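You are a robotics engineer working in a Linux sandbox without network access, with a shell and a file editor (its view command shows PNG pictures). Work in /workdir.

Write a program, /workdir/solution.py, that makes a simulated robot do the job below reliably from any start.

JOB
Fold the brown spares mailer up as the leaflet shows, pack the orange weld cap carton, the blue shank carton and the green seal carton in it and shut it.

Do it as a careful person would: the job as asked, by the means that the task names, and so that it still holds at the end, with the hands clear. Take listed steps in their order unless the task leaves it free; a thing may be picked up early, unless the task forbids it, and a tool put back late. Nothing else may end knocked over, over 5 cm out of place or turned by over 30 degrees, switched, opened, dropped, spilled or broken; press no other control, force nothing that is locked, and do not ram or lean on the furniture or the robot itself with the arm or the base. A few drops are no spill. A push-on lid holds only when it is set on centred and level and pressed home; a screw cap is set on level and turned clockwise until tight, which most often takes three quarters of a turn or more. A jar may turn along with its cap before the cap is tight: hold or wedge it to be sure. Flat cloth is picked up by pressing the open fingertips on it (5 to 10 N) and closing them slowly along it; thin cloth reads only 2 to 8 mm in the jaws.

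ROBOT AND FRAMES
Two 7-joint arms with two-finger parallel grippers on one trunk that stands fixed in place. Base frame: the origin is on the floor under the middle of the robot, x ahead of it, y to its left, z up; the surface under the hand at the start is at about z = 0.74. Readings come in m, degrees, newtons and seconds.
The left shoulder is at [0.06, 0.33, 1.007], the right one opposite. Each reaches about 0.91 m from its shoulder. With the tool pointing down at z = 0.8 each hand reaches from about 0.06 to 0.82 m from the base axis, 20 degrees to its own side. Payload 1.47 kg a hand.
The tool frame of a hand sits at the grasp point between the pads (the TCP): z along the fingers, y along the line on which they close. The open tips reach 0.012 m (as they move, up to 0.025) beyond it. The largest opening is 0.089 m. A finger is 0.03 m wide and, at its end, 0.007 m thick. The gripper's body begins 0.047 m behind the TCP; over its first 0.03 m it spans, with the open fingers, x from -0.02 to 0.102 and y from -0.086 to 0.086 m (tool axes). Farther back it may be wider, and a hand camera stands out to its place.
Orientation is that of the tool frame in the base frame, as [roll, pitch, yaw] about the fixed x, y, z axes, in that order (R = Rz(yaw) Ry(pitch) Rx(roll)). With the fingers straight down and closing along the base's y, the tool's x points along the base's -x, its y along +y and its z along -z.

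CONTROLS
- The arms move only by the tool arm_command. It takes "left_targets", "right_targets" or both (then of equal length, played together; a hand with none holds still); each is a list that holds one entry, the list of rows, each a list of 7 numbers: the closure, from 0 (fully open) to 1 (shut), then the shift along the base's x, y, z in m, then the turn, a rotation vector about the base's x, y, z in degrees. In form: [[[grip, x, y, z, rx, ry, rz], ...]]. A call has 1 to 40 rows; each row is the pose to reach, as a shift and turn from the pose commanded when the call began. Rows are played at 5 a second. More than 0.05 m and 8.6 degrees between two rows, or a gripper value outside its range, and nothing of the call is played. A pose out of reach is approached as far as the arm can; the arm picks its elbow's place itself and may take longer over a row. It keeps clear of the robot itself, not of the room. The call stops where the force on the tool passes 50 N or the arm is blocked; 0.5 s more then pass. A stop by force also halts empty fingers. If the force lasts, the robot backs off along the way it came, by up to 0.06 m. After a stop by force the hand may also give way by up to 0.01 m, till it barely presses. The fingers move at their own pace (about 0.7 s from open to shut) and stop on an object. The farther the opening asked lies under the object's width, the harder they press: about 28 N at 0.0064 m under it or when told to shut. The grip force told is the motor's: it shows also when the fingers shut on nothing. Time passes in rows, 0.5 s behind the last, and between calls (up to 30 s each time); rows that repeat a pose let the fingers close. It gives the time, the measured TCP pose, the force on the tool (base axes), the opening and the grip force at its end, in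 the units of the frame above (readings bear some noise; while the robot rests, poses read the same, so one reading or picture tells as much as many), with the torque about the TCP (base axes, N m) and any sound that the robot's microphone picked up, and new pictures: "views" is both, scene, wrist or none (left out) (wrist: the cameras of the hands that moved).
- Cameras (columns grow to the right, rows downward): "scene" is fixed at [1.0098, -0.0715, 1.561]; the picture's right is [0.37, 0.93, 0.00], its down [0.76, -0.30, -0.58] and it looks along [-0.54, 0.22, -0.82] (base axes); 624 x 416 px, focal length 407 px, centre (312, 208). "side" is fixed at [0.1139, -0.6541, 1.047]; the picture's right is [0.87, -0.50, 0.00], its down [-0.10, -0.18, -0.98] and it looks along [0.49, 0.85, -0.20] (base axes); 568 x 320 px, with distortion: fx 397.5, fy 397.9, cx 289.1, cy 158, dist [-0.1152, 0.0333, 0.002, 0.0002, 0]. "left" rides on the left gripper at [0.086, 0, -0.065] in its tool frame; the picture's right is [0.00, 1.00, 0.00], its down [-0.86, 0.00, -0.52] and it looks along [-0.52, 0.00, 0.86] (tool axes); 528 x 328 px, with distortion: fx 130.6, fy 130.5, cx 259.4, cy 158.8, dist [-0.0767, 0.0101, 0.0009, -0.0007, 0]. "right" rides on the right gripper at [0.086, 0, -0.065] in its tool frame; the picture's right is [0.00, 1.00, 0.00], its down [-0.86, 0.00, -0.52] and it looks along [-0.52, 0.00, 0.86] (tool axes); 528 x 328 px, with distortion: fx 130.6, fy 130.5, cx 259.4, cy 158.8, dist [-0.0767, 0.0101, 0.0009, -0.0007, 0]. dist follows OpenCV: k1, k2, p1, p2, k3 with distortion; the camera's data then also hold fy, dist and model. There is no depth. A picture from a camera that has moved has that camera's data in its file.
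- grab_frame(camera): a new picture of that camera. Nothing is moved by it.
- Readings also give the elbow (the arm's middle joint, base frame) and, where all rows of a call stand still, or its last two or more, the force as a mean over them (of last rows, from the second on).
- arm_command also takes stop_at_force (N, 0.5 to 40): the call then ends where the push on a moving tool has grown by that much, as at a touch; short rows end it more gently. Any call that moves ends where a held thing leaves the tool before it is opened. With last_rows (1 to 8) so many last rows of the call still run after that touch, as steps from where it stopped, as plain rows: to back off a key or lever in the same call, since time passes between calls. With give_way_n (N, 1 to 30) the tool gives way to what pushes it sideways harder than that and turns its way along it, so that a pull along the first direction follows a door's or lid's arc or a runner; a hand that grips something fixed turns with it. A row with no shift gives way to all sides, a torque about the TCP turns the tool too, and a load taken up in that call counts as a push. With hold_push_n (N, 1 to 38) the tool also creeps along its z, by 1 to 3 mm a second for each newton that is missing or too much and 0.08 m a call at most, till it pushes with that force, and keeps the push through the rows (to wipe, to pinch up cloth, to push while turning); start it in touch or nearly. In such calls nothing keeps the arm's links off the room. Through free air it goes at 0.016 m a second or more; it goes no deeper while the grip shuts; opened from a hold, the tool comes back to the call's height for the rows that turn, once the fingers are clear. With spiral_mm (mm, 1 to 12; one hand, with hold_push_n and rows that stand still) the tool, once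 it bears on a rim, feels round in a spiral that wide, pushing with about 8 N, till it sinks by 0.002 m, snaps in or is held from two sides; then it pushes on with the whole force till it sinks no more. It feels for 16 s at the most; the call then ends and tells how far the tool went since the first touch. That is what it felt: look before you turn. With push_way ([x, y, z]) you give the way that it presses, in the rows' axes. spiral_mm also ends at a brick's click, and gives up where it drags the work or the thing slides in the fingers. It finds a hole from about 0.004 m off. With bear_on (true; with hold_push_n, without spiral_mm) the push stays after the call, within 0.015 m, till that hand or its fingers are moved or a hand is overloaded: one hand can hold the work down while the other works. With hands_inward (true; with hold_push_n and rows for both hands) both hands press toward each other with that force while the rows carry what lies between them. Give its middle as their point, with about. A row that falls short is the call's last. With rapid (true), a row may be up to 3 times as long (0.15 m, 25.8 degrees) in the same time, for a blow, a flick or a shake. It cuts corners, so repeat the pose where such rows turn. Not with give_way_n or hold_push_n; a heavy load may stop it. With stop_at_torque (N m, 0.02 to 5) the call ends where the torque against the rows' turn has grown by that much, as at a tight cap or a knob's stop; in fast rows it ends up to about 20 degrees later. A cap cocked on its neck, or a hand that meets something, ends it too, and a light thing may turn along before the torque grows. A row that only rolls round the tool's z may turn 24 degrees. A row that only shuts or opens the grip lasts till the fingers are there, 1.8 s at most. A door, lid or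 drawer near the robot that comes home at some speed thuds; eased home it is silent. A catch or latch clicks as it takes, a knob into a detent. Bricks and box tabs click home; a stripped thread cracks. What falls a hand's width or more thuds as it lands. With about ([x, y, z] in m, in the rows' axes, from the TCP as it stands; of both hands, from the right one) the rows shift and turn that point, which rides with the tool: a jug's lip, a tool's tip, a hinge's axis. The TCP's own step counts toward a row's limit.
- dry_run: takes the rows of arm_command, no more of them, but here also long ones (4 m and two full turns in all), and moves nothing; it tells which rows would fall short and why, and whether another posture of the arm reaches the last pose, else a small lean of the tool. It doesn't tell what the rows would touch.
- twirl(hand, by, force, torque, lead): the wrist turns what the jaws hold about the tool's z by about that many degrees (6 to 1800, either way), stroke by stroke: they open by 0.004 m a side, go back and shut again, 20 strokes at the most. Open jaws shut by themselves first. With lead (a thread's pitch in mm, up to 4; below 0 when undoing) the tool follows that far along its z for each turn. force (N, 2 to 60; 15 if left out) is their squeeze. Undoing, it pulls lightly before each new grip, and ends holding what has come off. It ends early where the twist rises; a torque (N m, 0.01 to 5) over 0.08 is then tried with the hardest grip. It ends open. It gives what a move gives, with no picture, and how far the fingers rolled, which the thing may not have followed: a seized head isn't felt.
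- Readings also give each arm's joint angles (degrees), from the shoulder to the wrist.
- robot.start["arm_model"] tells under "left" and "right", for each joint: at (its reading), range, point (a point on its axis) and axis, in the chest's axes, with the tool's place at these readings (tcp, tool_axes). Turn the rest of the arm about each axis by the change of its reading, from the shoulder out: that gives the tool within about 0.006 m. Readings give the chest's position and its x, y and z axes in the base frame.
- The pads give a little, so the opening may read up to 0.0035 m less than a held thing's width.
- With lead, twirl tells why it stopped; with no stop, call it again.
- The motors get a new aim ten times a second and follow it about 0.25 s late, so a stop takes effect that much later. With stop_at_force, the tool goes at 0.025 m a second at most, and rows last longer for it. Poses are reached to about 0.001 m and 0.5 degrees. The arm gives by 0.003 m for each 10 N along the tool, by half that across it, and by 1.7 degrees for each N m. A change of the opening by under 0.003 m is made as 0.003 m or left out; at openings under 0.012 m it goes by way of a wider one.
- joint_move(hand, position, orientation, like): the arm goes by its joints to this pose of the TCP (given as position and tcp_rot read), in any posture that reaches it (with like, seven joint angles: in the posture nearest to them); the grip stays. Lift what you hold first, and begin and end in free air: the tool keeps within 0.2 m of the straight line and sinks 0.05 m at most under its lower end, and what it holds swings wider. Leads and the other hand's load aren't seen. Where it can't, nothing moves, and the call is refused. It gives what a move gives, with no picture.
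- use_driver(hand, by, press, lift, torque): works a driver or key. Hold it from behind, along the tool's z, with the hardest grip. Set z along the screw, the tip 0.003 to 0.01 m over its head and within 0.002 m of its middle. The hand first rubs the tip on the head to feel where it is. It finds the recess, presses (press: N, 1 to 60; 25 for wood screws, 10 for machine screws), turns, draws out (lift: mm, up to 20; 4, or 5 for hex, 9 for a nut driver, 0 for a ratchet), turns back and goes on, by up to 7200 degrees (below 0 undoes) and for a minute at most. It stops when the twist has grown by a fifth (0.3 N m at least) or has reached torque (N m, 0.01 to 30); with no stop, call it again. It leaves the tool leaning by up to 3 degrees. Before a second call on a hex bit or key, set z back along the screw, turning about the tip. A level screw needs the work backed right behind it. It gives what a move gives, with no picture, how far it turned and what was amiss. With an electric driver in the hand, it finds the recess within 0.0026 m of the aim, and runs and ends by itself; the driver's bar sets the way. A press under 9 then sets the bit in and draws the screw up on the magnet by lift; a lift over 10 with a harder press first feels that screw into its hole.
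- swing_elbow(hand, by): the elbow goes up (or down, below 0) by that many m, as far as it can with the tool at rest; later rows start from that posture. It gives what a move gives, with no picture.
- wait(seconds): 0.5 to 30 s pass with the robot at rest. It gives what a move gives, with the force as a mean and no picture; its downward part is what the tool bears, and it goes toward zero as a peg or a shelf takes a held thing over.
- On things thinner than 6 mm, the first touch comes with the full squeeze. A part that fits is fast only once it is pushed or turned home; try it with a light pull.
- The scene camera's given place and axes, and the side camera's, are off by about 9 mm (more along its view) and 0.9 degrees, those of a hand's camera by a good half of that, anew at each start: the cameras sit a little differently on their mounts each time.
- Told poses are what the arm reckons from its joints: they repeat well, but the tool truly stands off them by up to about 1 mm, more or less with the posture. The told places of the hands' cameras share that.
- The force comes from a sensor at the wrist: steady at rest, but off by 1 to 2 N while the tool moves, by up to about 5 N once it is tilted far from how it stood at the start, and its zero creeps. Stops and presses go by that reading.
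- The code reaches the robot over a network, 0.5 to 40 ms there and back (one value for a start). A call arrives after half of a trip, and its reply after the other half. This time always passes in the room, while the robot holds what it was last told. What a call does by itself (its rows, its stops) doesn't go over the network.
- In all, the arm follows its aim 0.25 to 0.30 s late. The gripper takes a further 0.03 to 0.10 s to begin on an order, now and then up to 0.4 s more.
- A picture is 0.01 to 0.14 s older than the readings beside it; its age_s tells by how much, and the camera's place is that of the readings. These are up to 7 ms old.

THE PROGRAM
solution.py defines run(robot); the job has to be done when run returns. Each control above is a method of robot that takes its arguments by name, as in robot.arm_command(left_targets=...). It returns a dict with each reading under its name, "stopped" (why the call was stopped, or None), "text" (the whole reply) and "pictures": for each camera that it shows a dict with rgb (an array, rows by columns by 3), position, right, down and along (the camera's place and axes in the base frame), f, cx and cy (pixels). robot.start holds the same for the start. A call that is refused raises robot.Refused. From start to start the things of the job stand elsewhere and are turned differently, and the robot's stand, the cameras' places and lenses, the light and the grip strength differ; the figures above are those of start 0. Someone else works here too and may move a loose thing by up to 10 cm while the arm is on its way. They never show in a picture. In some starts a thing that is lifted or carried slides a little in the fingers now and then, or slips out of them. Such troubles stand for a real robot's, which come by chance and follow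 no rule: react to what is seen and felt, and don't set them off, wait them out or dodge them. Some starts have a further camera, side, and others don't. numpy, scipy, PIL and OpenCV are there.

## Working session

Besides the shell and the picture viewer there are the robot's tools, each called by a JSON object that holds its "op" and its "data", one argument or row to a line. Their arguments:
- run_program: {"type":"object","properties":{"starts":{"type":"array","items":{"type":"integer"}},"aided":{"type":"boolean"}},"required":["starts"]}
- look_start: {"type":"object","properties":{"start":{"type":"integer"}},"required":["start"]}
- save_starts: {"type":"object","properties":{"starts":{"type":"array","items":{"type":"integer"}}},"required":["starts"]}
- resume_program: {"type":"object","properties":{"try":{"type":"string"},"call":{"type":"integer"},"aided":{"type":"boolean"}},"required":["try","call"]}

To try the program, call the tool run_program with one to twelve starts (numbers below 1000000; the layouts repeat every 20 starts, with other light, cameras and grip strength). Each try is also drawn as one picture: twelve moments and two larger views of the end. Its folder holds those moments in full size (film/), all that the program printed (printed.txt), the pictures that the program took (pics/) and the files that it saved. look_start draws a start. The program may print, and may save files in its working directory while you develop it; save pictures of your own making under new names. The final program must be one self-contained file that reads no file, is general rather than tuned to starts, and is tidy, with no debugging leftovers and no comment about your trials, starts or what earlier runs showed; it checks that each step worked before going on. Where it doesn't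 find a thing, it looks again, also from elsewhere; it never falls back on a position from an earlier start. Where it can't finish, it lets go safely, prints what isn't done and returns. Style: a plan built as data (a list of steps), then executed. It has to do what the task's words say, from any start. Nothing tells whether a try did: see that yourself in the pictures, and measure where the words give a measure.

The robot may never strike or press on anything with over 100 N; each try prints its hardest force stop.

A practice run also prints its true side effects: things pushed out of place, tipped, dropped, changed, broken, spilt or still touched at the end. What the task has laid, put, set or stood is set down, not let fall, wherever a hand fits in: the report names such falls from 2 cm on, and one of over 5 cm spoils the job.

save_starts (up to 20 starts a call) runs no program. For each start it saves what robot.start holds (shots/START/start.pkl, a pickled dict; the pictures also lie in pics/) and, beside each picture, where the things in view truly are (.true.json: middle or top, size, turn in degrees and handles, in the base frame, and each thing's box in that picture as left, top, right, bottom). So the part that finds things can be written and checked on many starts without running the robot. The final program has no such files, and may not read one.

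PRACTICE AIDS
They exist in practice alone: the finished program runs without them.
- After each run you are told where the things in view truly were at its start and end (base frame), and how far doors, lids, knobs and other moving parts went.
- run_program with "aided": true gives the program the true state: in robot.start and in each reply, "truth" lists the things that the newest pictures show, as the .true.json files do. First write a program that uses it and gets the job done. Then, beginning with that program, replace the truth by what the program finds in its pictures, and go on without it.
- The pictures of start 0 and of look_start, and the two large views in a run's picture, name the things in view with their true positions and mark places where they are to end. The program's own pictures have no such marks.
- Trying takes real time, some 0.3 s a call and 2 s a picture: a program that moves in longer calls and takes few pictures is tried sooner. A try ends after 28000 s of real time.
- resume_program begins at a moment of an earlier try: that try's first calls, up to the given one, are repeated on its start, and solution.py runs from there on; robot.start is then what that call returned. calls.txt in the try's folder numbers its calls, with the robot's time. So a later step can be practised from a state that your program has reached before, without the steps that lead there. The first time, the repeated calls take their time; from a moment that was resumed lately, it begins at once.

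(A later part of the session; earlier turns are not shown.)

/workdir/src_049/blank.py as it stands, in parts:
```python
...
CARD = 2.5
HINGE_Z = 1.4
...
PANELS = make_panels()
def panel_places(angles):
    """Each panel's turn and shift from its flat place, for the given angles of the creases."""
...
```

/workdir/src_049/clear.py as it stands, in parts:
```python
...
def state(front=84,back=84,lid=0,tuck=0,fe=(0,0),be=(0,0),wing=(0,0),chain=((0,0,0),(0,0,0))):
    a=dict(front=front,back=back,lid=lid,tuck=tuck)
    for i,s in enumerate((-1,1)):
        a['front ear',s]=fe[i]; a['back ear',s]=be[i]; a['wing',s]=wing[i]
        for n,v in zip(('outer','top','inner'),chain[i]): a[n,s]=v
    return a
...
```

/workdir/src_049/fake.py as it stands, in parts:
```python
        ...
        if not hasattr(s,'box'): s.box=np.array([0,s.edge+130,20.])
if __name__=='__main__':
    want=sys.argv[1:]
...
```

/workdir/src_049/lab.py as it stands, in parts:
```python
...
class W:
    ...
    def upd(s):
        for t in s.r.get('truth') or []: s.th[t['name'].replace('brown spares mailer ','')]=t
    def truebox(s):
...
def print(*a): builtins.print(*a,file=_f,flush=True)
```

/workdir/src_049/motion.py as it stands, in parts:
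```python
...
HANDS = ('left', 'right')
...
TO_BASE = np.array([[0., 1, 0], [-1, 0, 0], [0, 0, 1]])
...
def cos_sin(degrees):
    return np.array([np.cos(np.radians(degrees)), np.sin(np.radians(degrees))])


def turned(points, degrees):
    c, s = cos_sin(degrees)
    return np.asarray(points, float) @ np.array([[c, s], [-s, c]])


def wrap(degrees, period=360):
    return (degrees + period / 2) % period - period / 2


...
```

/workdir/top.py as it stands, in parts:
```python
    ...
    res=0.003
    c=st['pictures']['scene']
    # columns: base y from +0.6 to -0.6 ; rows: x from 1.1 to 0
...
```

View /workdir/v/m.png

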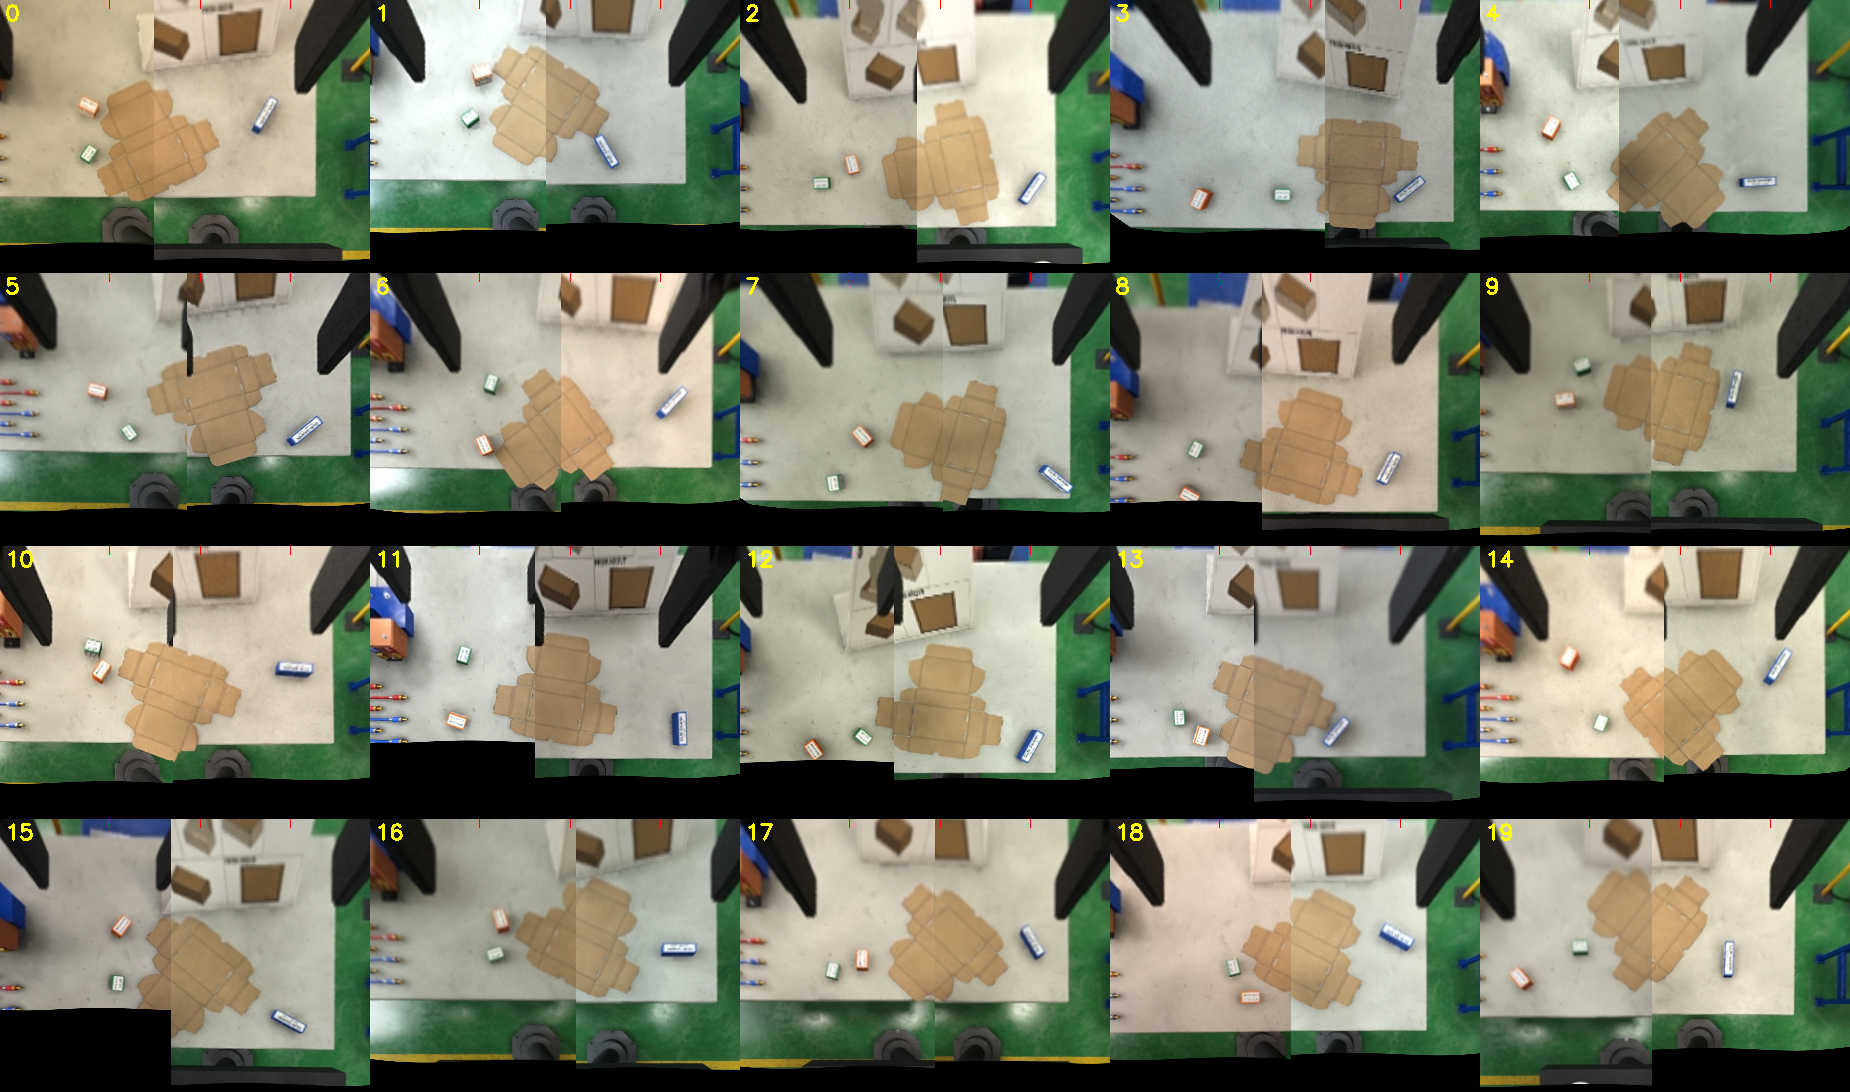

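```bash
cd /workdir/src; cat > sight.py <<'E'
from blank import *

MOUNT_SPREAD = np.array([4, 4, 4, .5, .5, .5])


class View:
    """A hand camera's picture, white-balanced on the table, with the camera's place in the table's frame."""

    def __init__(self, hand, picture, top):
        self.hand = hand
        self.place = TO_BASE.T @ picture['position'] * 1000 - [0, 0, top]
        self.axes = TO_BASE.T @ np.array([picture[k] for k in ('right', 'down', 'along')]).T
        self.focal = np.array([picture['f'], picture.get('fy', picture['f'])])
        self.centre = np.array([picture['cx'], picture['cy']])
        self.distortion = np.array(picture.get('dist', np.zeros(5)), float)
        rgb = picture['rgb'].astype(np.float32) + 3
        upper = rgb[:len(rgb) * 2 // 3].reshape(-1, 3)
        pale = upper[(upper.min(1) > .72 * upper.max(1)) & (upper.max(1) > 90)]
        self.rgb = rgb / (np.median(pale, 0) if len(pale) else np.float32(180))
        red, green, blue = cv2.split(cv2.blur(self.rgb, (2, 2)))
        warmth = (red - blue) / (red + blue)
        self.dark = self.rgb.max(2) < .3
        self.brown = (warmth > .13) & (warmth < .5) & (red > green) & (2.2 * green > red + blue * .9)
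        self.evidence = np.where(self.dark, 0, np.where(self.brown, 1, -1)).astype(np.float32)
        self.card = self.rgb[..., 0] - self.rgb[..., 2]

    def frame(self, mount):
        return self.place + self.axes @ mount[:3], self.axes @ cv2.Rodrigues(np.radians(mount[3:]))[0]

    def project(self, points, mount):
        place, axes = self.frame(mount)
        local = (points - place) @ axes
        x, y = np.moveaxis(np.clip(local[..., :2] / np.maximum(local[..., 2:], 1), -4, 4), -1, 0)
        k1, k2, p1, p2, k3 = self.distortion
        r = x * x + y * y
        radial = 1 + r * (k1 + r * (k2 + r * k3))
        return np.stack([x * radial + 2 * p1 * x * y + p2 * (r + 2 * x * x),
                         y * radial + 2 * p2 * x * y + p1 * (r + 2 * y * y)], -1) * self.focal + self.centre


def sample(image, pixels):
    """The image at a grid of pixel places; 0 outside it."""
    return cv2.remap(image.astype(np.float32), pixels.astype(np.float32), None, cv2.INTER_LINEAR)


def rim(outline, step):
    corners = np.array(outline, float)
    return np.vstack([np.linspace(a, b, int(np.ceil(np.hypot(*b - a) / step)), endpoint=False)
                      for a, b in zip(corners, np.roll(corners, -1, 0))])


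RIMS = {name: rim(panel[3], 5) for name, panel in PANELS.items()}
RIM_ENDS = np.cumsum([len(r) for r in RIMS.values()])


def card_rims(box, angles):
    """The rims of all panels in the table's frame, and the panels' normals there."""
    places = panel_places(angles)
    yaw = cv2.Rodrigues(np.radians([0., 0., box[2]]))[0]
    points = [np.c_[r, np.full(len(r), HINGE_Z)] @ places[n][0].T + places[n][1] for n, r in RIMS.items()]
    normals = [np.tile(places[n][0][:, 2], (len(r), 1)) for n, r in RIMS.items()]
    return np.vstack(points) @ yaw.T + [box[0], box[1], 0], np.vstack(normals) @ yaw.T


def silhouette(view, faces, zoom):
    mask = np.zeros(np.multiply(view.dark.shape, zoom), np.uint8)
    for pixels in faces:
        for outline in np.split(np.int32(((pixels + .5) * zoom - .5) * 16), RIM_ENDS[:-1]):
            cv2.fillPoly(mask, [outline], 1, shift=4)
    return mask


def outline_matches(view, mount, box, angles, reach):
    """For rim points on the card's silhouette: their index, face, outward normal and the edge seen near them."""
    points, normals = card_rims(box, angles)
    faces = [view.project(points + face * CARD / 2 * normals, mount) for face in (-1, 1)]
    mask = silhouette(view, faces, 4)
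    along = np.vstack([np.roll(p, -1, 0) - np.roll(p, 1, 0) for p in np.split(faces[0], RIM_ENDS[:-1])])
    out = along[:, ::-1] * [1, -1] / (np.hypot(*along.T)[:, None] + 1e-9)
    index, out = np.tile(np.arange(len(points)), 2), np.vstack([out, -out])
    face = np.where(np.sum((faces[1] - faces[0])[index] * out, 1) > 0, 1, -1)
    pixels = np.where(face[:, None] > 0, faces[1][index], faces[0][index])
    beyond = pixels[:, None] + out[:, None] * np.array([.6, 2, 4])[:, None]
    keep = (sample(mask, (beyond + .5) * 4 - .5).max(1) < .5) & (np.abs(pixels / view.dark.shape[::-1] - .5).max(1) < .48)
    if not keep.any():
        return index[keep], face[keep], out[keep], pixels[keep], 0
    index, face, out, pixels = index[keep], face[keep], out[keep], pixels[keep]
    offsets = np.arange(-reach - 2, reach + 2.1, .5)
    lines = pixels[:, None] + out[:, None] * offsets[:, None]
    card, evidence = sample(view.card, lines), sample(view.evidence, lines)
    drop = (card[:, :-8] - card[:, 8:]) * (evidence[:, :-8] > .5) * (evidence[:, 8:] < -.5)
    best = np.argmax(drop * (1 - .3 * np.abs(offsets[4:-4]) / reach), 1)
    step = np.take_along_axis(card, best[:, None] + np.arange(9), 1)
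    share = (step - step[:, -1:]) / np.maximum(step[:, :1] - step[:, -1:], 1e-3)
    seen = pixels + out * (offsets[best] + (np.clip(share, 0, 1).sum(1) - .5) / 2)[:, None]
    good = drop[np.arange(len(best)), best] > .08
    return index[good], face[good], out[good], seen[good], int(np.sum(evidence[:, len(offsets) // 2] != 0))


class Sight:
    """What is known of the mailer (its frame and its creases' angles) and of the cameras' mounts."""

    def __init__(self):
        self.mounts = {hand: np.zeros(6) for hand in HANDS}
        self.box = np.array([0., 500, 0])
        self.angles = {}

    def search(self, views, reach, turn):
        """Tries frames round the last known one and keeps that in which the card covers the most brown."""
        points = card_rims(np.zeros(3), self.angles)[0]
        points = np.vstack([(.75 * p + .25 * p.mean(0))[::8] for p in np.split(points, RIM_ENDS[:-1])])
        for step, yaw_step in ((24, 12), (6, 3)):
            shifts = np.arange(-reach, reach + 1, step)
            spots = np.stack(np.meshgrid(shifts, shifts, 0), -1).reshape(-1, 1, 3) + [*self.box[:2], 0]
            yaws = self.box[2] + np.arange(-turn, turn + 1, yaw_step)
            scores = [sum(sample(v.evidence, v.project(spots + np.c_[turned(points[:, :2], yaw), points[:, 2]],
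                                                       self.mounts[v.hand])).mean(1) for v in views) for yaw in yaws]
            yaw, spot = np.unravel_index(np.argmax(scores), np.shape(scores))
            self.box = np.array([*spots[spot, 0, :2], wrap(yaws[yaw])])
            reach, turn = step, yaw_step

    def overlap(self, views, angles):
        points = card_rims(self.box, angles)[0]
        return sum(np.sum(v.evidence * silhouette(v, [v.project(points, self.mounts[v.hand])], 1)) for v in views)

    def fit(self, views, creases=(), calibrate=False, reaches=(8, 5, 3, 2, 2)):
        """Fits the frame, these creases and, if asked, the mounts to the card's edges. Returns the share that fits."""
        def unpack(x):
            mounts = dict(zip(HANDS, x[-12:].reshape(2, 6))) if calibrate else self.mounts
            return x[:3], {**self.angles, **dict(zip(creases, x[3:]))}, mounts

        def misses(x):
            box, angles, mounts = unpack(x)
            points, normals = card_rims(box, angles)
            return np.concatenate([
                np.sum(out * (v.project(points[i] + face[:, None] * CARD / 2 * normals[i], mounts[v.hand]) - seen), 1)
                for v, (i, face, out, seen, _) in zip(views, matches)])

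        x = np.array([*self.box, *[self.angles.get(c, 0.) for c in creases]], float)
        prior, spread = x.copy(), np.array([100, 100, 30, *[3] * len(creases)], float)
        if calibrate:
            x = np.r_[x, self.mounts['left'], self.mounts['right']]
            prior, spread = np.r_[prior, np.zeros(12)], np.r_[spread, MOUNT_SPREAD, MOUNT_SPREAD]
        for reach in reaches:
            box, angles, mounts = unpack(x)
            matches = [outline_matches(v, mounts[v.hand], box, angles, reach) for v in views]
            miss = misses(x)
            slopes = np.array([(misses(x + step) - miss) / .1 for step in np.eye(len(x)) * .1]).T
            change = np.zeros(len(x))
            for _ in range(6):
                weighted = slopes.T / (1 + ((miss + slopes @ change) / (reach / 4)) ** 2)
                change = -np.linalg.solve(weighted @ slopes + np.diag(spread ** -2), weighted @ miss + (x - prior) / spread ** 2)
            x = x + change
        self.box, self.angles, self.mounts = unpack(x)
        self.miss, self.matches = misses(x), matches
        return np.sum(np.abs(misses(x)) < 1) / max(60, sum(m[-1] for m in matches))
E
cat > vt.py <<'E'
"""offline vision helpers"""
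import pickle,json,glob,time
from sight import *
np.set_printoptions(precision=1,suppress=True,linewidth=200)
def truth(n):
    T={}
    for f in glob.glob(f'/workdir/shots/{n}/pics/*.true.json'):
        for x in json.load(open(f))['things']: T[x['name'].replace('brown spares mailer ','')]=x
    return T
def tbox(m): return np.array([-m['centre'][1]*1000,m['centre'][0]*1000,wrap(m['yaw']+90)])
def overlay(v,S,z=2,crop=True):
    im=cv2.resize(np.uint8(np.clip(v.rgb[...,::-1]*190,0,255)),None,fx=z,fy=z,interpolation=cv2.INTER_CUBIC)
    px=v.project(card_rims(S.box,S.angles)[0],S.mounts[v.hand])
    for p in px: cv2.circle(im,tuple(np.int32((p+.5)*z-.5+.5).tolist()),0,(255,0,0))
    for p in outline_matches(v,S.mounts[v.hand],S.box,S.angles,2)[3]: cv2.circle(im,tuple(np.int32((p+.5)*z).tolist()),0,(0,0,255))
    return im
if __name__=='__main__':
    ims=[]
    for n in range(20):
        st=pickle.load(open(f'/workdir/shots/{n}/start.pkl','rb')); T=truth(n)
        V=[View(h,st['pictures'][h],740) for h in HANDS]; S=Sight(); t=time.time()
        S.search(V,312,180); b=S.box-tbox(T['brown spares mailer']); t1=time.time()-t
        q=S.fit(V,calibrate=True,reaches=(8,8,5,3,2,2))
        print(n,b,S.box-tbox(T['brown spares mailer']),f'q={q:.2f} n={len(S.miss)} mean={S.miss.mean():.2f} sd={S.miss.std():.2f}',S.mounts['left'],S.mounts['right'],f'{t1:.1f} {time.time()-t:.1f}s',T['brown spares mailer']['size'])
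        if n in (3,18): ims+= [np.hstack([overlay(v,S) for v in V])]
    cv2.imwrite('/workdir/v/m.png',np.vstack(ims))
E
python3 vt.py
```

```text
0 [-4. -4. -1.] [-0.8 -3.1 -0.2] q=0.99 n=586 mean=0.01 sd=0.20 [-1.2 -1.6  1.  -0.2  0.1 -0.1] [ 1.2 -0.2  2.1  0.1  0.   0.3] 1.0 1.2s [0.186, 0.108, 0.003]
1 [-2. -3.  0.] [ 0.4 -4.   0.3] q=0.99 n=556 mean=0.05 sd=0.26 [ 1.2 -2.5 -5.8 -0.1 -0.1 -0.1] [-1.2  1.1  8.1 -0.4 -0.2  0.5] 0.7 0.9s [0.186, 0.108, 0.003]
2 [-3. -1.  0.] [ 0.9 -1.9  0. ] q=0.97 n=606 mean=0.05 sd=0.36 [-0.4  2.8 -6.1  0.2 -0.  -0.3] [ 0.4 -0.1  1.6 -0.1 -0.2  0.3] 0.7 0.9s [0.186, 0.108, 0.003]
3 [2. 4. 1.] [ 0.8  2.5 -0.3] q=0.96 n=560 mean=0.06 sd=0.32 [ 1.2  1.3  8.9 -0.2  0.6 -0.5] [-1.3 -1.8 -8.   0.3 -0.1  0.2] 0.8 1.0s [0.186, 0.108, 0.003]
4 [ 3.  2. -1.] [-1.1  1.7 -0.7] q=0.96 n=593 mean=0.06 sd=0.33 [ 2.  -3.2  3.3 -0.4  0.1  0.3] [-2.   1.7 -0.8 -0.5 -0.1 -0.1] 0.7 0.8s [0.186, 0.108, 0.003]
5 [ 9. -1. -2.] [ 4.9 -4.1 -0.7] q=0.99 n=590 mean=0.05 sd=0.27 [-5.   0.5 -9.9  0.  -0.3 -0.4] [ 5.   1.   7.4 -0.   0.1  0.8] 0.7 0.9s [0.186, 0.108, 0.003]
6 [ 6. -4. -1.] [ 2.3  0.2 -0.7] q=0.97 n=597 mean=0.06 sd=0.34 [ 1.9  2.3  0.9 -0.1  0.2 -0.3] [-1.9  0.7 -5.9  0.  -0.   0.2] 0.7 0.9s [0.186, 0.108, 0.003]
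7 [ 0. -4.  0.] [ 1.1 -2.6 -0.6] q=0.97 n=589 mean=0.02 sd=0.29 [ 2.5 -0.1  6.6 -0.1  0.3 -0. ] [-2.5 -2.5 -2.3 -0.   0.2  0. ] 1.0 1.3s [0.186, 0.108, 0.003]
8 [ 1. -1.  1.] [ 1.7 -0.4 -0.1] q=1.00 n=539 mean=0.04 sd=0.25 [ 1.5  4.4  1.  -0.2  0.2 -0.2] [-1.5 -1.9 -5.2  0.1 -0.1 -0.2] 0.7 0.9s [0.186, 0.108, 0.003]
9 [ 9. -9.  0.] [ 7.2 -9.3 -0.6] q=0.99 n=558 mean=0.05 sd=0.27 [ 0.2  1.2  5.1 -0.5  0.1 -0.1] [-0.2 -1.8 -4.1 -0.2  0.2 -0.1] 0.7 0.8s [0.186, 0.108, 0.003]
10 [ 0. -6. -1.] [ 2.8 -3.5 -0.4] q=0.99 n=606 mean=0.06 sd=0.30 [-0.5  0.1 -3.9 -0.2  0.2 -0.2] [ 0.5 -2.2  7.3 -0.5  0.   0.6] 1.4 1.6s [0.186, 0.108, 0.003]
11 [ 2. -5.  0.] [ 1.2 -2.1 -0.4] q=1.00 n=554 mean=0.03 sd=0.26 [ 1.  -1.3  0.1 -0.1 -0.2  0. ] [-1.   2.4 -1.9 -0.5 -0.2 -0.1] 0.8 1.0s [0.186, 0.108, 0.003]
12 [-1.  4.  1.] [ 2.2  2.1 -0.4] q=0.98 n=591 mean=0.02 sd=0.27 [-2.7 -1.1 -6.4  0.4 -0.4  0.5] [ 2.7  2.   5.  -0.3 -0.1 -0.2] 0.7 0.9s [0.186, 0.108, 0.003]
13 [2. 0. 0.] [3.5 1.4 0.5] q=0.98 n=580 mean=0.09 sd=0.32 [ 2.6  1.6 -0.5 -0.1 -0.5 -0.3] [-2.6  0.6 -3.1 -0.5  0.4  0.1] 0.7 0.9s [0.186, 0.108, 0.003]
14 [-2.  1.  0.] [1.4 2.4 0.5] q=0.97 n=596 mean=0.05 sd=0.28 [-1.5  4.4 -1.8 -0.6 -0.3 -0.8] [ 1.6 -2.7 -1.  -0.2 -0.1  0.3] 0.7 0.9s [0.186, 0.108, 0.003]
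15 [-5. -4.  0.] [ 5.2 -5.6 -0.1] q=1.00 n=486 mean=0.06 sd=0.31 [ 0.1  0.9 -0.2 -0.2 -0.7 -0.2] [-0.1 -5.1  7.1 -0.5  0.2 -0.2] 0.7 0.9s [0.186, 0.108, 0.003]
16 [-6. -1. -1.] [-1.6 -2.  -0.1] q=0.99 n=574 mean=0.04 sd=0.28 [-2.9 -2.8  1.3 -0.  -0.2 -0.1] [ 2.9  0.6  2.4 -0.5  0.2  0.3] 0.7 0.9s [0.186, 0.108, 0.003]
17 [ -18.  -79. -115.] [ -23.8  -82.3 -113.5] q=0.20 n=213 mean=0.22 sd=1.47 [ 3.7  0.7  5.3 -0.3  1.1 -0.1] [-3.7  0.2 -6.7 -0.1 -0.   0.4] 0.7 0.9s [0.186, 0.108, 0.003]
18 [4. 1. 1.] [ 2.5 -2.6  0.9] q=0.99 n=579 mean=0.03 sd=0.25 [ 1.6 -1.1  1.8 -0.2  0.4  0.6] [-1.6 -0.1  0.2 -0.2  0.5 -0.1] 0.7 0.9s [0.186, 0.108, 0.003]
19 [ 1. -2. -2.] [ 1.6 -1.8 -0.3] q=0.96 n=521 mean=0.03 sd=0.25 [ 1.2  1.1  2.6 -0.  -0.2 -0. ] [-1.2 -1.9 -1.2 -0.   0.1 -0.3] 0.8 1.0s [0.186, 0.108, 0.003]
```

View /workdir/v/m.png

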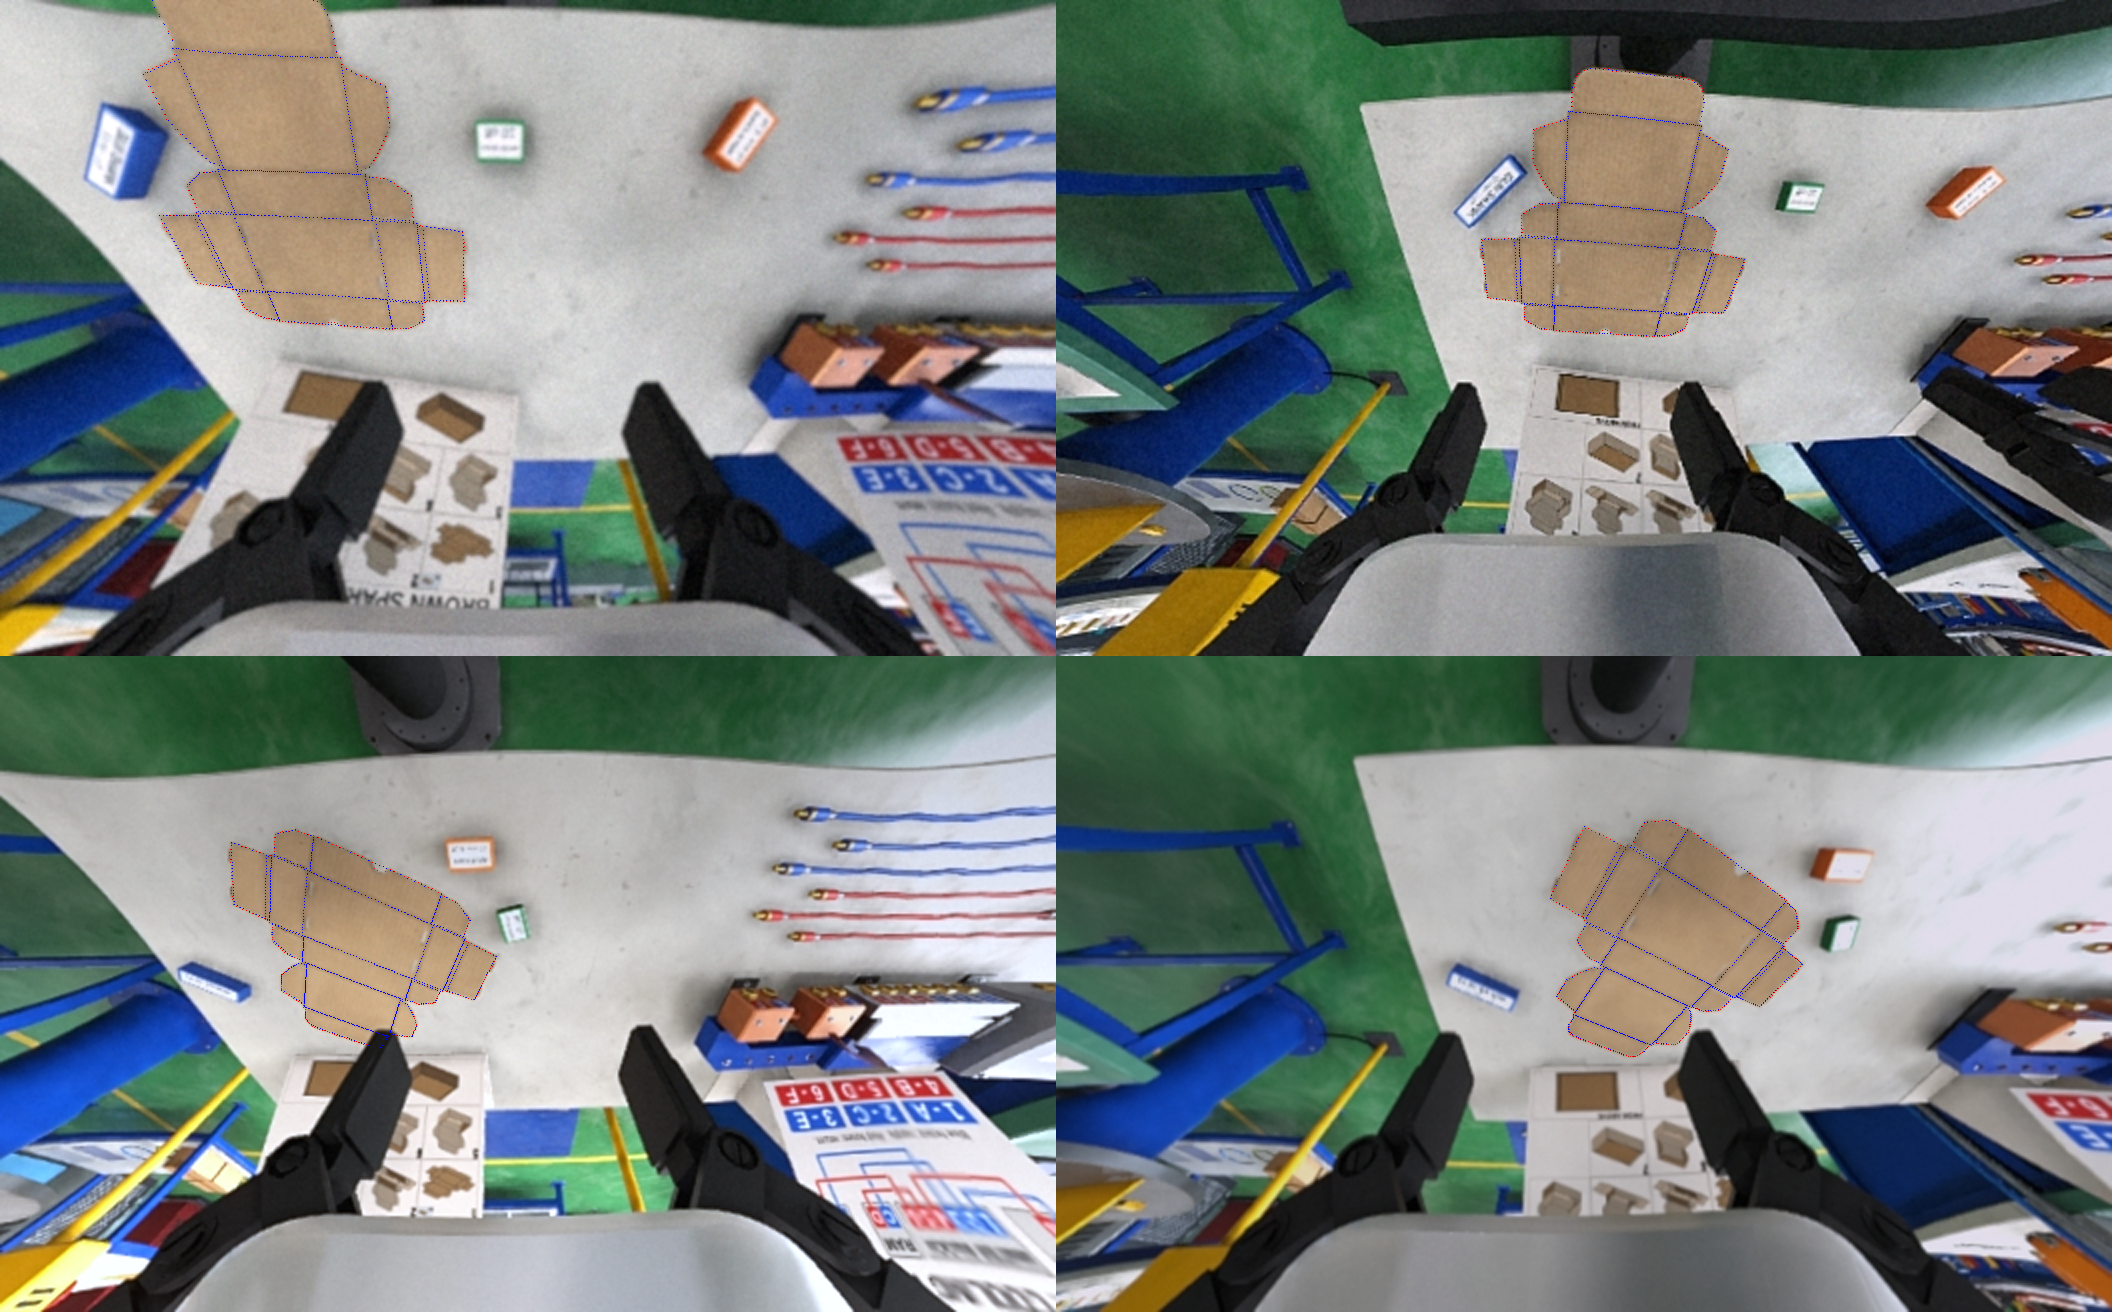

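```bash
cd /workdir/src; python3 - <<'E'
s=open('sight.py').read()
i=s.index("    def search(self"); j=s.index("    def fit(self")
s=s[:i]+'''    def overlap(self, views, box, angles):
        """How much more brown than other colours the card would cover in this state."""
        points = card_rims(box, angles)[0]
        return sum(np.sum(v.evidence * silhouette(v, [v.project(points, self.mounts[v.hand])], 1)) for v in views)

    def search(self, views, reach, turn):
        """Tries frames round the last known one and keeps that in which the card covers the most brown."""
        points = card_rims(np.zeros(3), self.angles)[0]
        points = np.vstack([(.85 * p + .15 * p.mean(0))[::7] for p in np.split(points, RIM_ENDS[:-1])])
        for step, yaw_step in ((20, 9), (5, 3)):
            shifts = np.arange(-reach, reach + 1, step)
            spots = np.stack(np.meshgrid(shifts, shifts, 0), -1).reshape(-1, 1, 3) + [*self.box[:2], 0]
            frames = []
            for yaw in self.box[2] + np.arange(-turn, turn + 1, yaw_step):
                places = spots + np.c_[turned(points[:, :2], yaw), points[:, 2]]
                score = sum(sample(v.evidence, v.project(places, self.mounts[v.hand])).sum(1) for v in views)
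                frames.append(np.array([*spots[np.argmax(score), 0, :2], wrap(yaw)]))
            self.box = max(frames, key=lambda frame: self.overlap(views, frame, self.angles))
            reach, turn = step, yaw_step

    def scan(self, views, crease):
        """Tries all angles of a crease; of those that look alike, keeps the nearest to the expected one."""
        angles = np.arange(0., 131, 5)
        scores = np.array([self.overlap(views, self.box, {**self.angles, crease: a}) for a in angles])
        self.angles[crease] = angles[np.argmax(scores - np.abs(angles - self.angles.get(crease, 0)))]

    def on_table(self, view, image, spots):
        return sample(image, view.project(np.dstack([spots, np.zeros(spots.shape[:2])]), self.mounts[view.hand]))

    def table_edge(self, views, outward, depths, across):
        """How far in the direction outward the pale table top ends."""
        spots = depths[:, None, None] * np.array(outward) + across[:, None] * np.abs(outward[::-1])
        drop = np.zeros(len(depths))
        for view in views:
            pale = self.on_table(view, np.where(view.brown, np.nan, view.rgb.min(2)), spots)
            step = pale[:-8] - pale[8:]
            drop[4:-4] += np.nansum(np.clip(step, 0, .6) * (pale[8:] > 0) * (pale[8:] < .5), 1)
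        peak = np.clip(drop - .6 * drop.max(), 0, None) * (np.abs(depths - depths[np.argmax(drop)]) < 8)
        return float(peak @ depths / peak.sum()) if drop.max() > 5 else None

    def find_carton(self, views, name, bounds):
        """The carton of this colour whose outline fits best: its frame, and its length, width and height as it lies."""
        def misses(x, size, view, reaches):
            corners = np.c_[turned(CORNERS[:, :2] * size[:2], x[2]) + x[:2], CORNERS[:, 2] * size[2] + 1]
            return (view.project(corners, self.mounts[view.hand]) @ AROUND).max(0) - reaches

        length, width, height = CARTONS[name]
        found = []
        for view in views:
            for pixels in view.patches(name):
                middle, scale = view.ground(pixels.mean(0), self.mounts[view.hand], height / 2)
                if not (np.all(middle > bounds[0]) and np.all(middle < bounds[1])
                        and .5 * width < np.ptp(pixels, axis=0).max() * scale < 2 * length):
                    continue
                reaches = (pixels @ AROUND).max(0) + .3
                for doubt, size in ((0, (length, width, height)), (.5, (length, height, width)), (.5, (width, height, length))):
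                    for yaw in (0, 60, 120):
                        fit = least_squares(misses, [*middle, yaw], args=(np.array(size), view, reaches), max_nfev=20)
                        found.append((np.sqrt(np.mean(fit.fun ** 2) + .3) * scale + doubt, fit.x, np.array(size)))
        return min(found, key=lambda f: f[0]) if found else None

'''+s[j:]
s=s.replace('''MOUNT_SPREAD = np.array([4, 4, 4, .5, .5, .5])
''','''from scipy.optimize import least_squares

MOUNT_SPREAD = np.array([4, 4, 6, .5, .5, .5])
CARTONS = {'blue': (105, 28, 26), 'green': (48, 38, 20), 'orange': (56, 38, 26)}
CORNERS = np.array([(x, y, z) for x in (-.5, .5) for y in (-.5, .5) for z in (0, 1)])
AROUND = cos_sin(np.arange(0, 360, 10))
''')
s=s.replace("cv2.split(cv2.blur(self.rgb, (2, 2)))","cv2.split(cv2.GaussianBlur(self.rgb, (3, 3), .6))")
s=s.replace('''    def frame(self, mount):''','''    def patches(self, colour):
        """The pixels of each patch of this colour."""
        red, green, blue = cv2.split(self.rgb)
        lead = {'blue': (blue - np.maximum(red, .9 * green)) / blue - .25,
                'green': (green - np.maximum(red, .9 * blue)) / green - .16,
                'orange': (red - green) / red - .33}[colour]
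        mask = np.uint8((lead > 0) & (self.rgb.max(2) > .14))
        count, labels, stats, _ = cv2.connectedComponentsWithStats(cv2.dilate(mask, np.ones((5, 5))))
        return [np.argwhere((labels == i) & (mask > 0))[:, ::-1] for i in range(1, count) if 90 < stats[i, 4] < 20000]

    def ground(self, pixel, mount, z):
        """Where a pixel's ray meets the height z, and the size of a pixel there."""
        place, axes = self.frame(mount)
        flat = cv2.undistortPoints(np.array([[(pixel - self.centre) / self.focal]]), np.eye(3), self.distortion)
        ray = axes @ [*flat[0, 0], 1]
        depth = (z - place[2]) / min(ray[2], -.01)
        return (place + depth * ray)[:2], depth / self.focal[0]

    def frame(self, mount):''')
open('sight.py','w').write(s)
E
cat > /tmp/t.py <<'E'
import sys; sys.path.insert(0,'/workdir/src')
from vt import *
NM={'blue':'blue shank carton','green':'green seal carton','orange':'orange weld cap carton'}
for n in range(20):
    st=pickle.load(open(f'/workdir/shots/{n}/start.pkl','rb')); T=truth(n)
    V=[View(h,st['pictures'][h],740) for h in HANDS]; S=Sight()
    S.search(V,300,180); q=S.fit(V,calibrate=True,reaches=(8,8,5,3,2,2)); t=time.time()
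    e=-S.table_edge(V,(0,-1),np.arange(-480.,-150),np.arange(-400.,300,5)); r=S.table_edge(V,(1,0),np.arange(250.,700),np.arange(e+10,e+350,5))
    o=''
    for c in CARTONS:
        f=S.find_carton(V,c,([-600,e-10],[r+10,e+480]))
        if f is None: o+=f' {c} none'; continue
        d=f[1]-tbox(T[NM[c]])-[*(S.box-tbox(T['brown spares mailer']))[:2],90]; d[2]=wrap(d[2],180)
        o+=f' {c[0]} {f[0]:.1f} {d}'+('' if tuple(f[2])==CARTONS[c] else str(f[2]))
    print(n,f'q={q:.2f} edge {e:.0f} right {r:.0f}',o.replace('  ',' '),f'{time.time()-t:.1f}s', np.round([-st['left_position'][1]*1e3,-st['right_position'][1]*1e3]))
E
python3 /tmp/t.py
```

```text
0 q=0.99 edge 332 right 377  b 6.5 [-3.1 -2.7 88.2] g 3.1 [-0.4 -1.1 89.9] o 15.7 [ 21.8 -11.3 64.3] 0.9s [-372.   64.]
1 q=0.98 edge 382 right 376  b 2.0 [ 0.1 -1.3 -89.3] g 5.4 [ 5.9 -1.4 -14.4] o 18.3 [23.9 10.3 18.1] 0.6s [-272.  111.]
2 q=0.97 edge 232 right 381  b 3.0 [ 0.4  1.6 -89.9] g 2.2 [ 0.5 -1.7 89.5] o 15.8 [ 10.3 -31.8 -4.5][38 26 56] 0.7s [-261.  104.]
3 q=0.96 edge 239 right 480  b 1.7 [ -1.5 -0.9 -89.5] g 1.7 [ -1.2 -0.8 -89. ] o 5.9 [ 9.3 -1.4 -28.7] 1.2s [-113.  211.]
4 q=0.96 edge 288 right 427  b 2.6 [ -0.3 -1.3 -88.7] g 6.1 [ 0.7 -0.9 -84.2] o 9.2 [ 1.5 -11.2 62.4][56 26 38] 1.1s [-422.   13.]
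5 q=1.00 edge 382 right 481  b 1.9 [-1.7 -0.3 89.9] g 2.2 [ 0.3  1.7 -88.2] o 6.9 [-250.5 -10.1 -88.6] 1.2s [-236.  143.]
6 q=0.97 edge 336 right 479  b 5.1 [ -8.8 -2. -86.1] g 6.4 [ 0.4 -1.4 88. ] o 6.1 [12.6 -5.8 64.3][38 26 56] 1.1s [-182.  120.]
7 q=0.96 edge 235 right 430  b 1.5 [ -0.5  0.9 -89.8] g 7.9 [339.4 -63.8 -10.7][48 20 38] o 7.2 [ 9.3 -0.7 85.2] 1.1s [-153.  170.]
8 q=0.99 edge 185 right 429  b 2.3 [-0.6 0.1 89.2] g 6.2 [13.7 -9.2 84.7][38 20 48] o 10.0 [11.9 0.1 83.7] 1.0s [-370.   53.]
9 q=0.99 edge 325 right 388  b 4.6 [ -4.  -2.6 -87.8] g 7.2 [714. -80.5 -26.8] o 17.3 [25.3 7.8 28.5] 0.9s [-258.   62.]
10 q=0.99 edge 333 right 430  b 2.7 [ -0.2  1.1 -89. ] g 8.2 [ 3.3 -4.3 -89.4] o 17.0 [-11. -33.9 -0. ][38 26 56] 0.6s [-310.  126.]
11 q=0.98 edge 284 right 477  b 1.7 [-1.7 -2.6 87.9] g 2.3 [ 0.8 1.4 89.6] o 8.4 [12.7 3.2 74. ] 1.0s [-341.  103.]
12 q=0.99 edge 240 right 378  b 1.8 [-1.9 1.8 88.8] g 1.7 [-2.3 0.7 90. ] o 2.4 [ -0.5  1. -88.2] 0.8s [-383.   73.]
13 q=0.98 edge 286 right 382  b 1.4 [-1.4 1.9 89.4] g 1.4 [ 1.3 -2.3 -89.3] o 9.0 [-17.1  5.4 83.8][38 26 56] 1.0s [-404.   31.]
14 q=0.97 edge 289 right 478  b 4.2 [ -4.3 -0.4 -87.2] g 6.8 [14.2 -9. 81.8][38 20 48] o 8.8 [ 12.4 -5.2 -32.4] 1.0s [-232.  124.]
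15 q=0.99 edge 231 right 435  b 1.9 [ -0.5 -1.5 -89.1] g 1.5 [-1.4 1.3 89.7] o 9.3 [ -9.6 -19.2 48.1][38 26 56] 0.8s [-333.  138.]
16 q=0.99 edge 383 right 479  b 2.7 [ 1. -0.4 89.4] g 6.9 [ 3.7 -0.2 -84.1] o 8.1 [ 7.6 -3.4 88.7] 0.8s [-168.  207.]
17 q=0.98 edge 383 right 431  b 5.3 [-3.8 -3.1 87.9] g 7.2 [ 4.9 -7.6 60.7][48 20 38] o 17.9 [ 0.3 -34.1 -9.3][38 26 56] 0.8s [-219.  184.]
18 q=0.98 edge 283 right 381  b 2.9 [ -3.8  1.9 -88. ] g 3.4 [ -1.2 -11.2 -7.8][38 20 48] o 16.7 [25.8 1.5 49.8] 0.9s [-266.  135.]
19 q=0.98 edge 332 right 380  b 3.0 [ -0.6 -0.2 -89.6] g 5.9 [ 3.4 -3. 89.4] o 6.0 [ 6.7 -0.8 -87.5] 1.5s [-286.   96.]
```

```bash
cd /workdir/src; cat > /tmp/t.py <<'E'
import sys; sys.path.insert(0,'/workdir/src')
from vt import *
NM={'blue':'blue shank carton','green':'green seal carton','orange':'orange weld cap carton'}
rows=[]
for c in ('orange','green','blue'):
  for k in range(2):
    ims=[];ms=[]
    for n in range(10*k,10*k+10):
        st=pickle.load(open(f'/workdir/shots/{n}/start.pkl','rb')); T=truth(n)
        h='right' if c=='blue' else 'left'; v=View(h,st['pictures'][h],740)
        p=np.int32(v.project(np.r_[tbox(T[NM[c]])[:2],13],np.zeros(6)))
        im=np.uint8(np.clip(v.rgb[...,::-1]*190,0,255)); m=im*0
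        for px in v.patches(c): m[px[:,1],px[:,0]]=255
        cr=lambda a:cv2.resize(cv2.getRectSubPix(a,(48,40),tuple(map(float,p))),None,fx=3.5,fy=3.5,interpolation=cv2.INTER_NEAREST)
        ims.append(cr(im)); ms.append(cr(m))
    rows+=[np.hstack(ims)]+([np.hstack(ms)] if k==0 else [])
cv2.imwrite('/workdir/v/m.png',np.vstack(rows))
E
python3 /tmp/t.py
```

```text
(no output)
```

View /workdir/v/m.png

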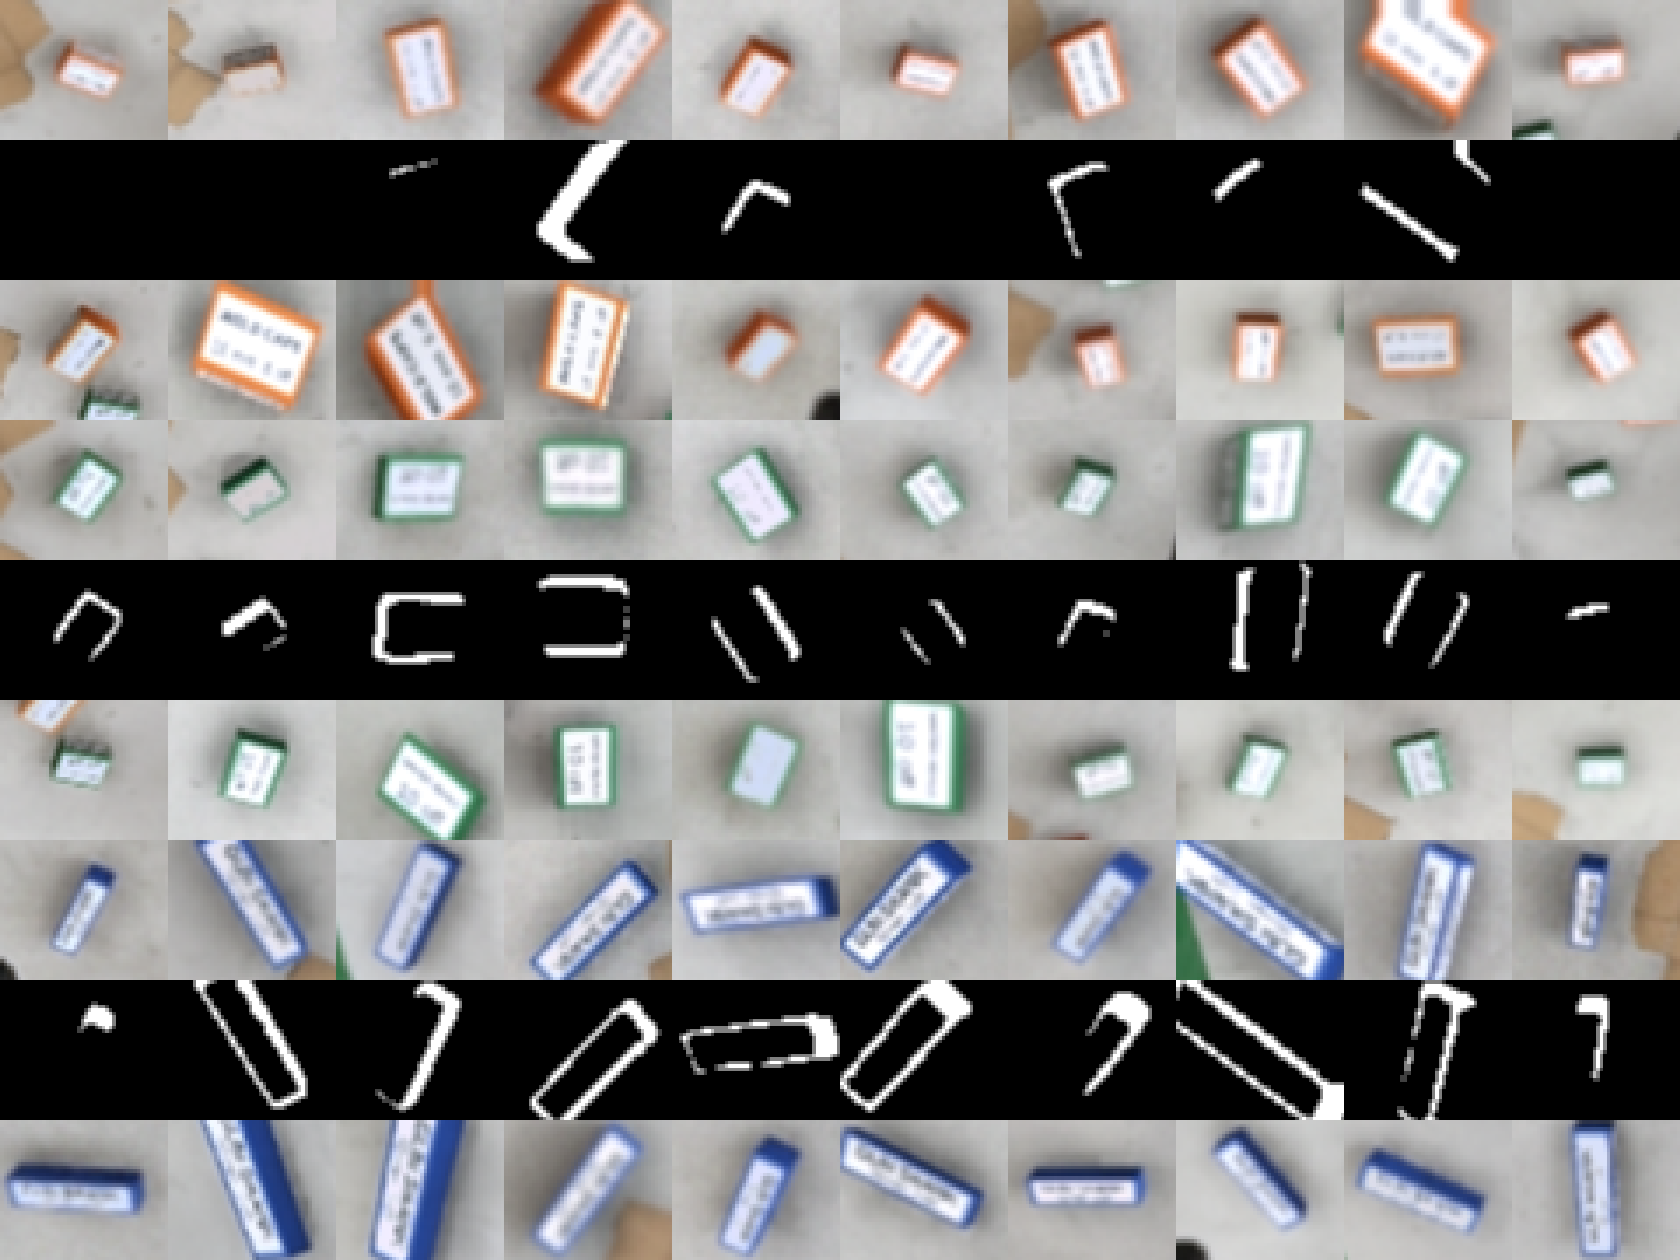

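```bash
cd /workdir/src; cat > /tmp/t.py <<'E'
import sys; sys.path.insert(0,'/workdir/src')
from vt import *
import matplotlib; matplotlib.use('Agg'); import matplotlib.pyplot as plt
NM={'blue':'blue shank carton','green':'green seal carton','orange':'orange weld cap carton','brown':'brown spares mailer'}
plt.figure(figsize=(11,9))
for n in range(20):
    st=pickle.load(open(f'/workdir/shots/{n}/start.pkl','rb')); T=truth(n)
    for c in NM:
        h='right' if c=='blue' else 'left'; v=View(h,st['pictures'][h],740)
        p=np.int32(v.project(np.r_[tbox(T[NM[c]])[:2],13],np.zeros(6)))
        a=v.rgb[max(0,p[1]-9):p[1]+9,p[0]-9:p[0]+9].reshape(-1,3); s=a.sum(1)/3+.15
        plt.plot((a[:,0]-a[:,1])/s,(a[:,1]-a[:,2])/s,'.',ms=1.5,color=c if c!='brown' else 'k')
plt.grid(); plt.xticks(np.arange(-.5,.9,.1)); plt.yticks(np.arange(-.7,.6,.1)); plt.tight_layout(); plt.savefig('/workdir/v/m.png',dpi=80)
E
python3 /tmp/t.py
```

```text
Traceback (most recent call last):
  File "/tmp/t.py", line 3, in <module>
    import matplotlib; matplotlib.use('Agg'); import matplotlib.pyplot as plt
    ^^^^^^^^^^^^^^^^^
ModuleNotFoundError: No module named 'matplotlib'
```

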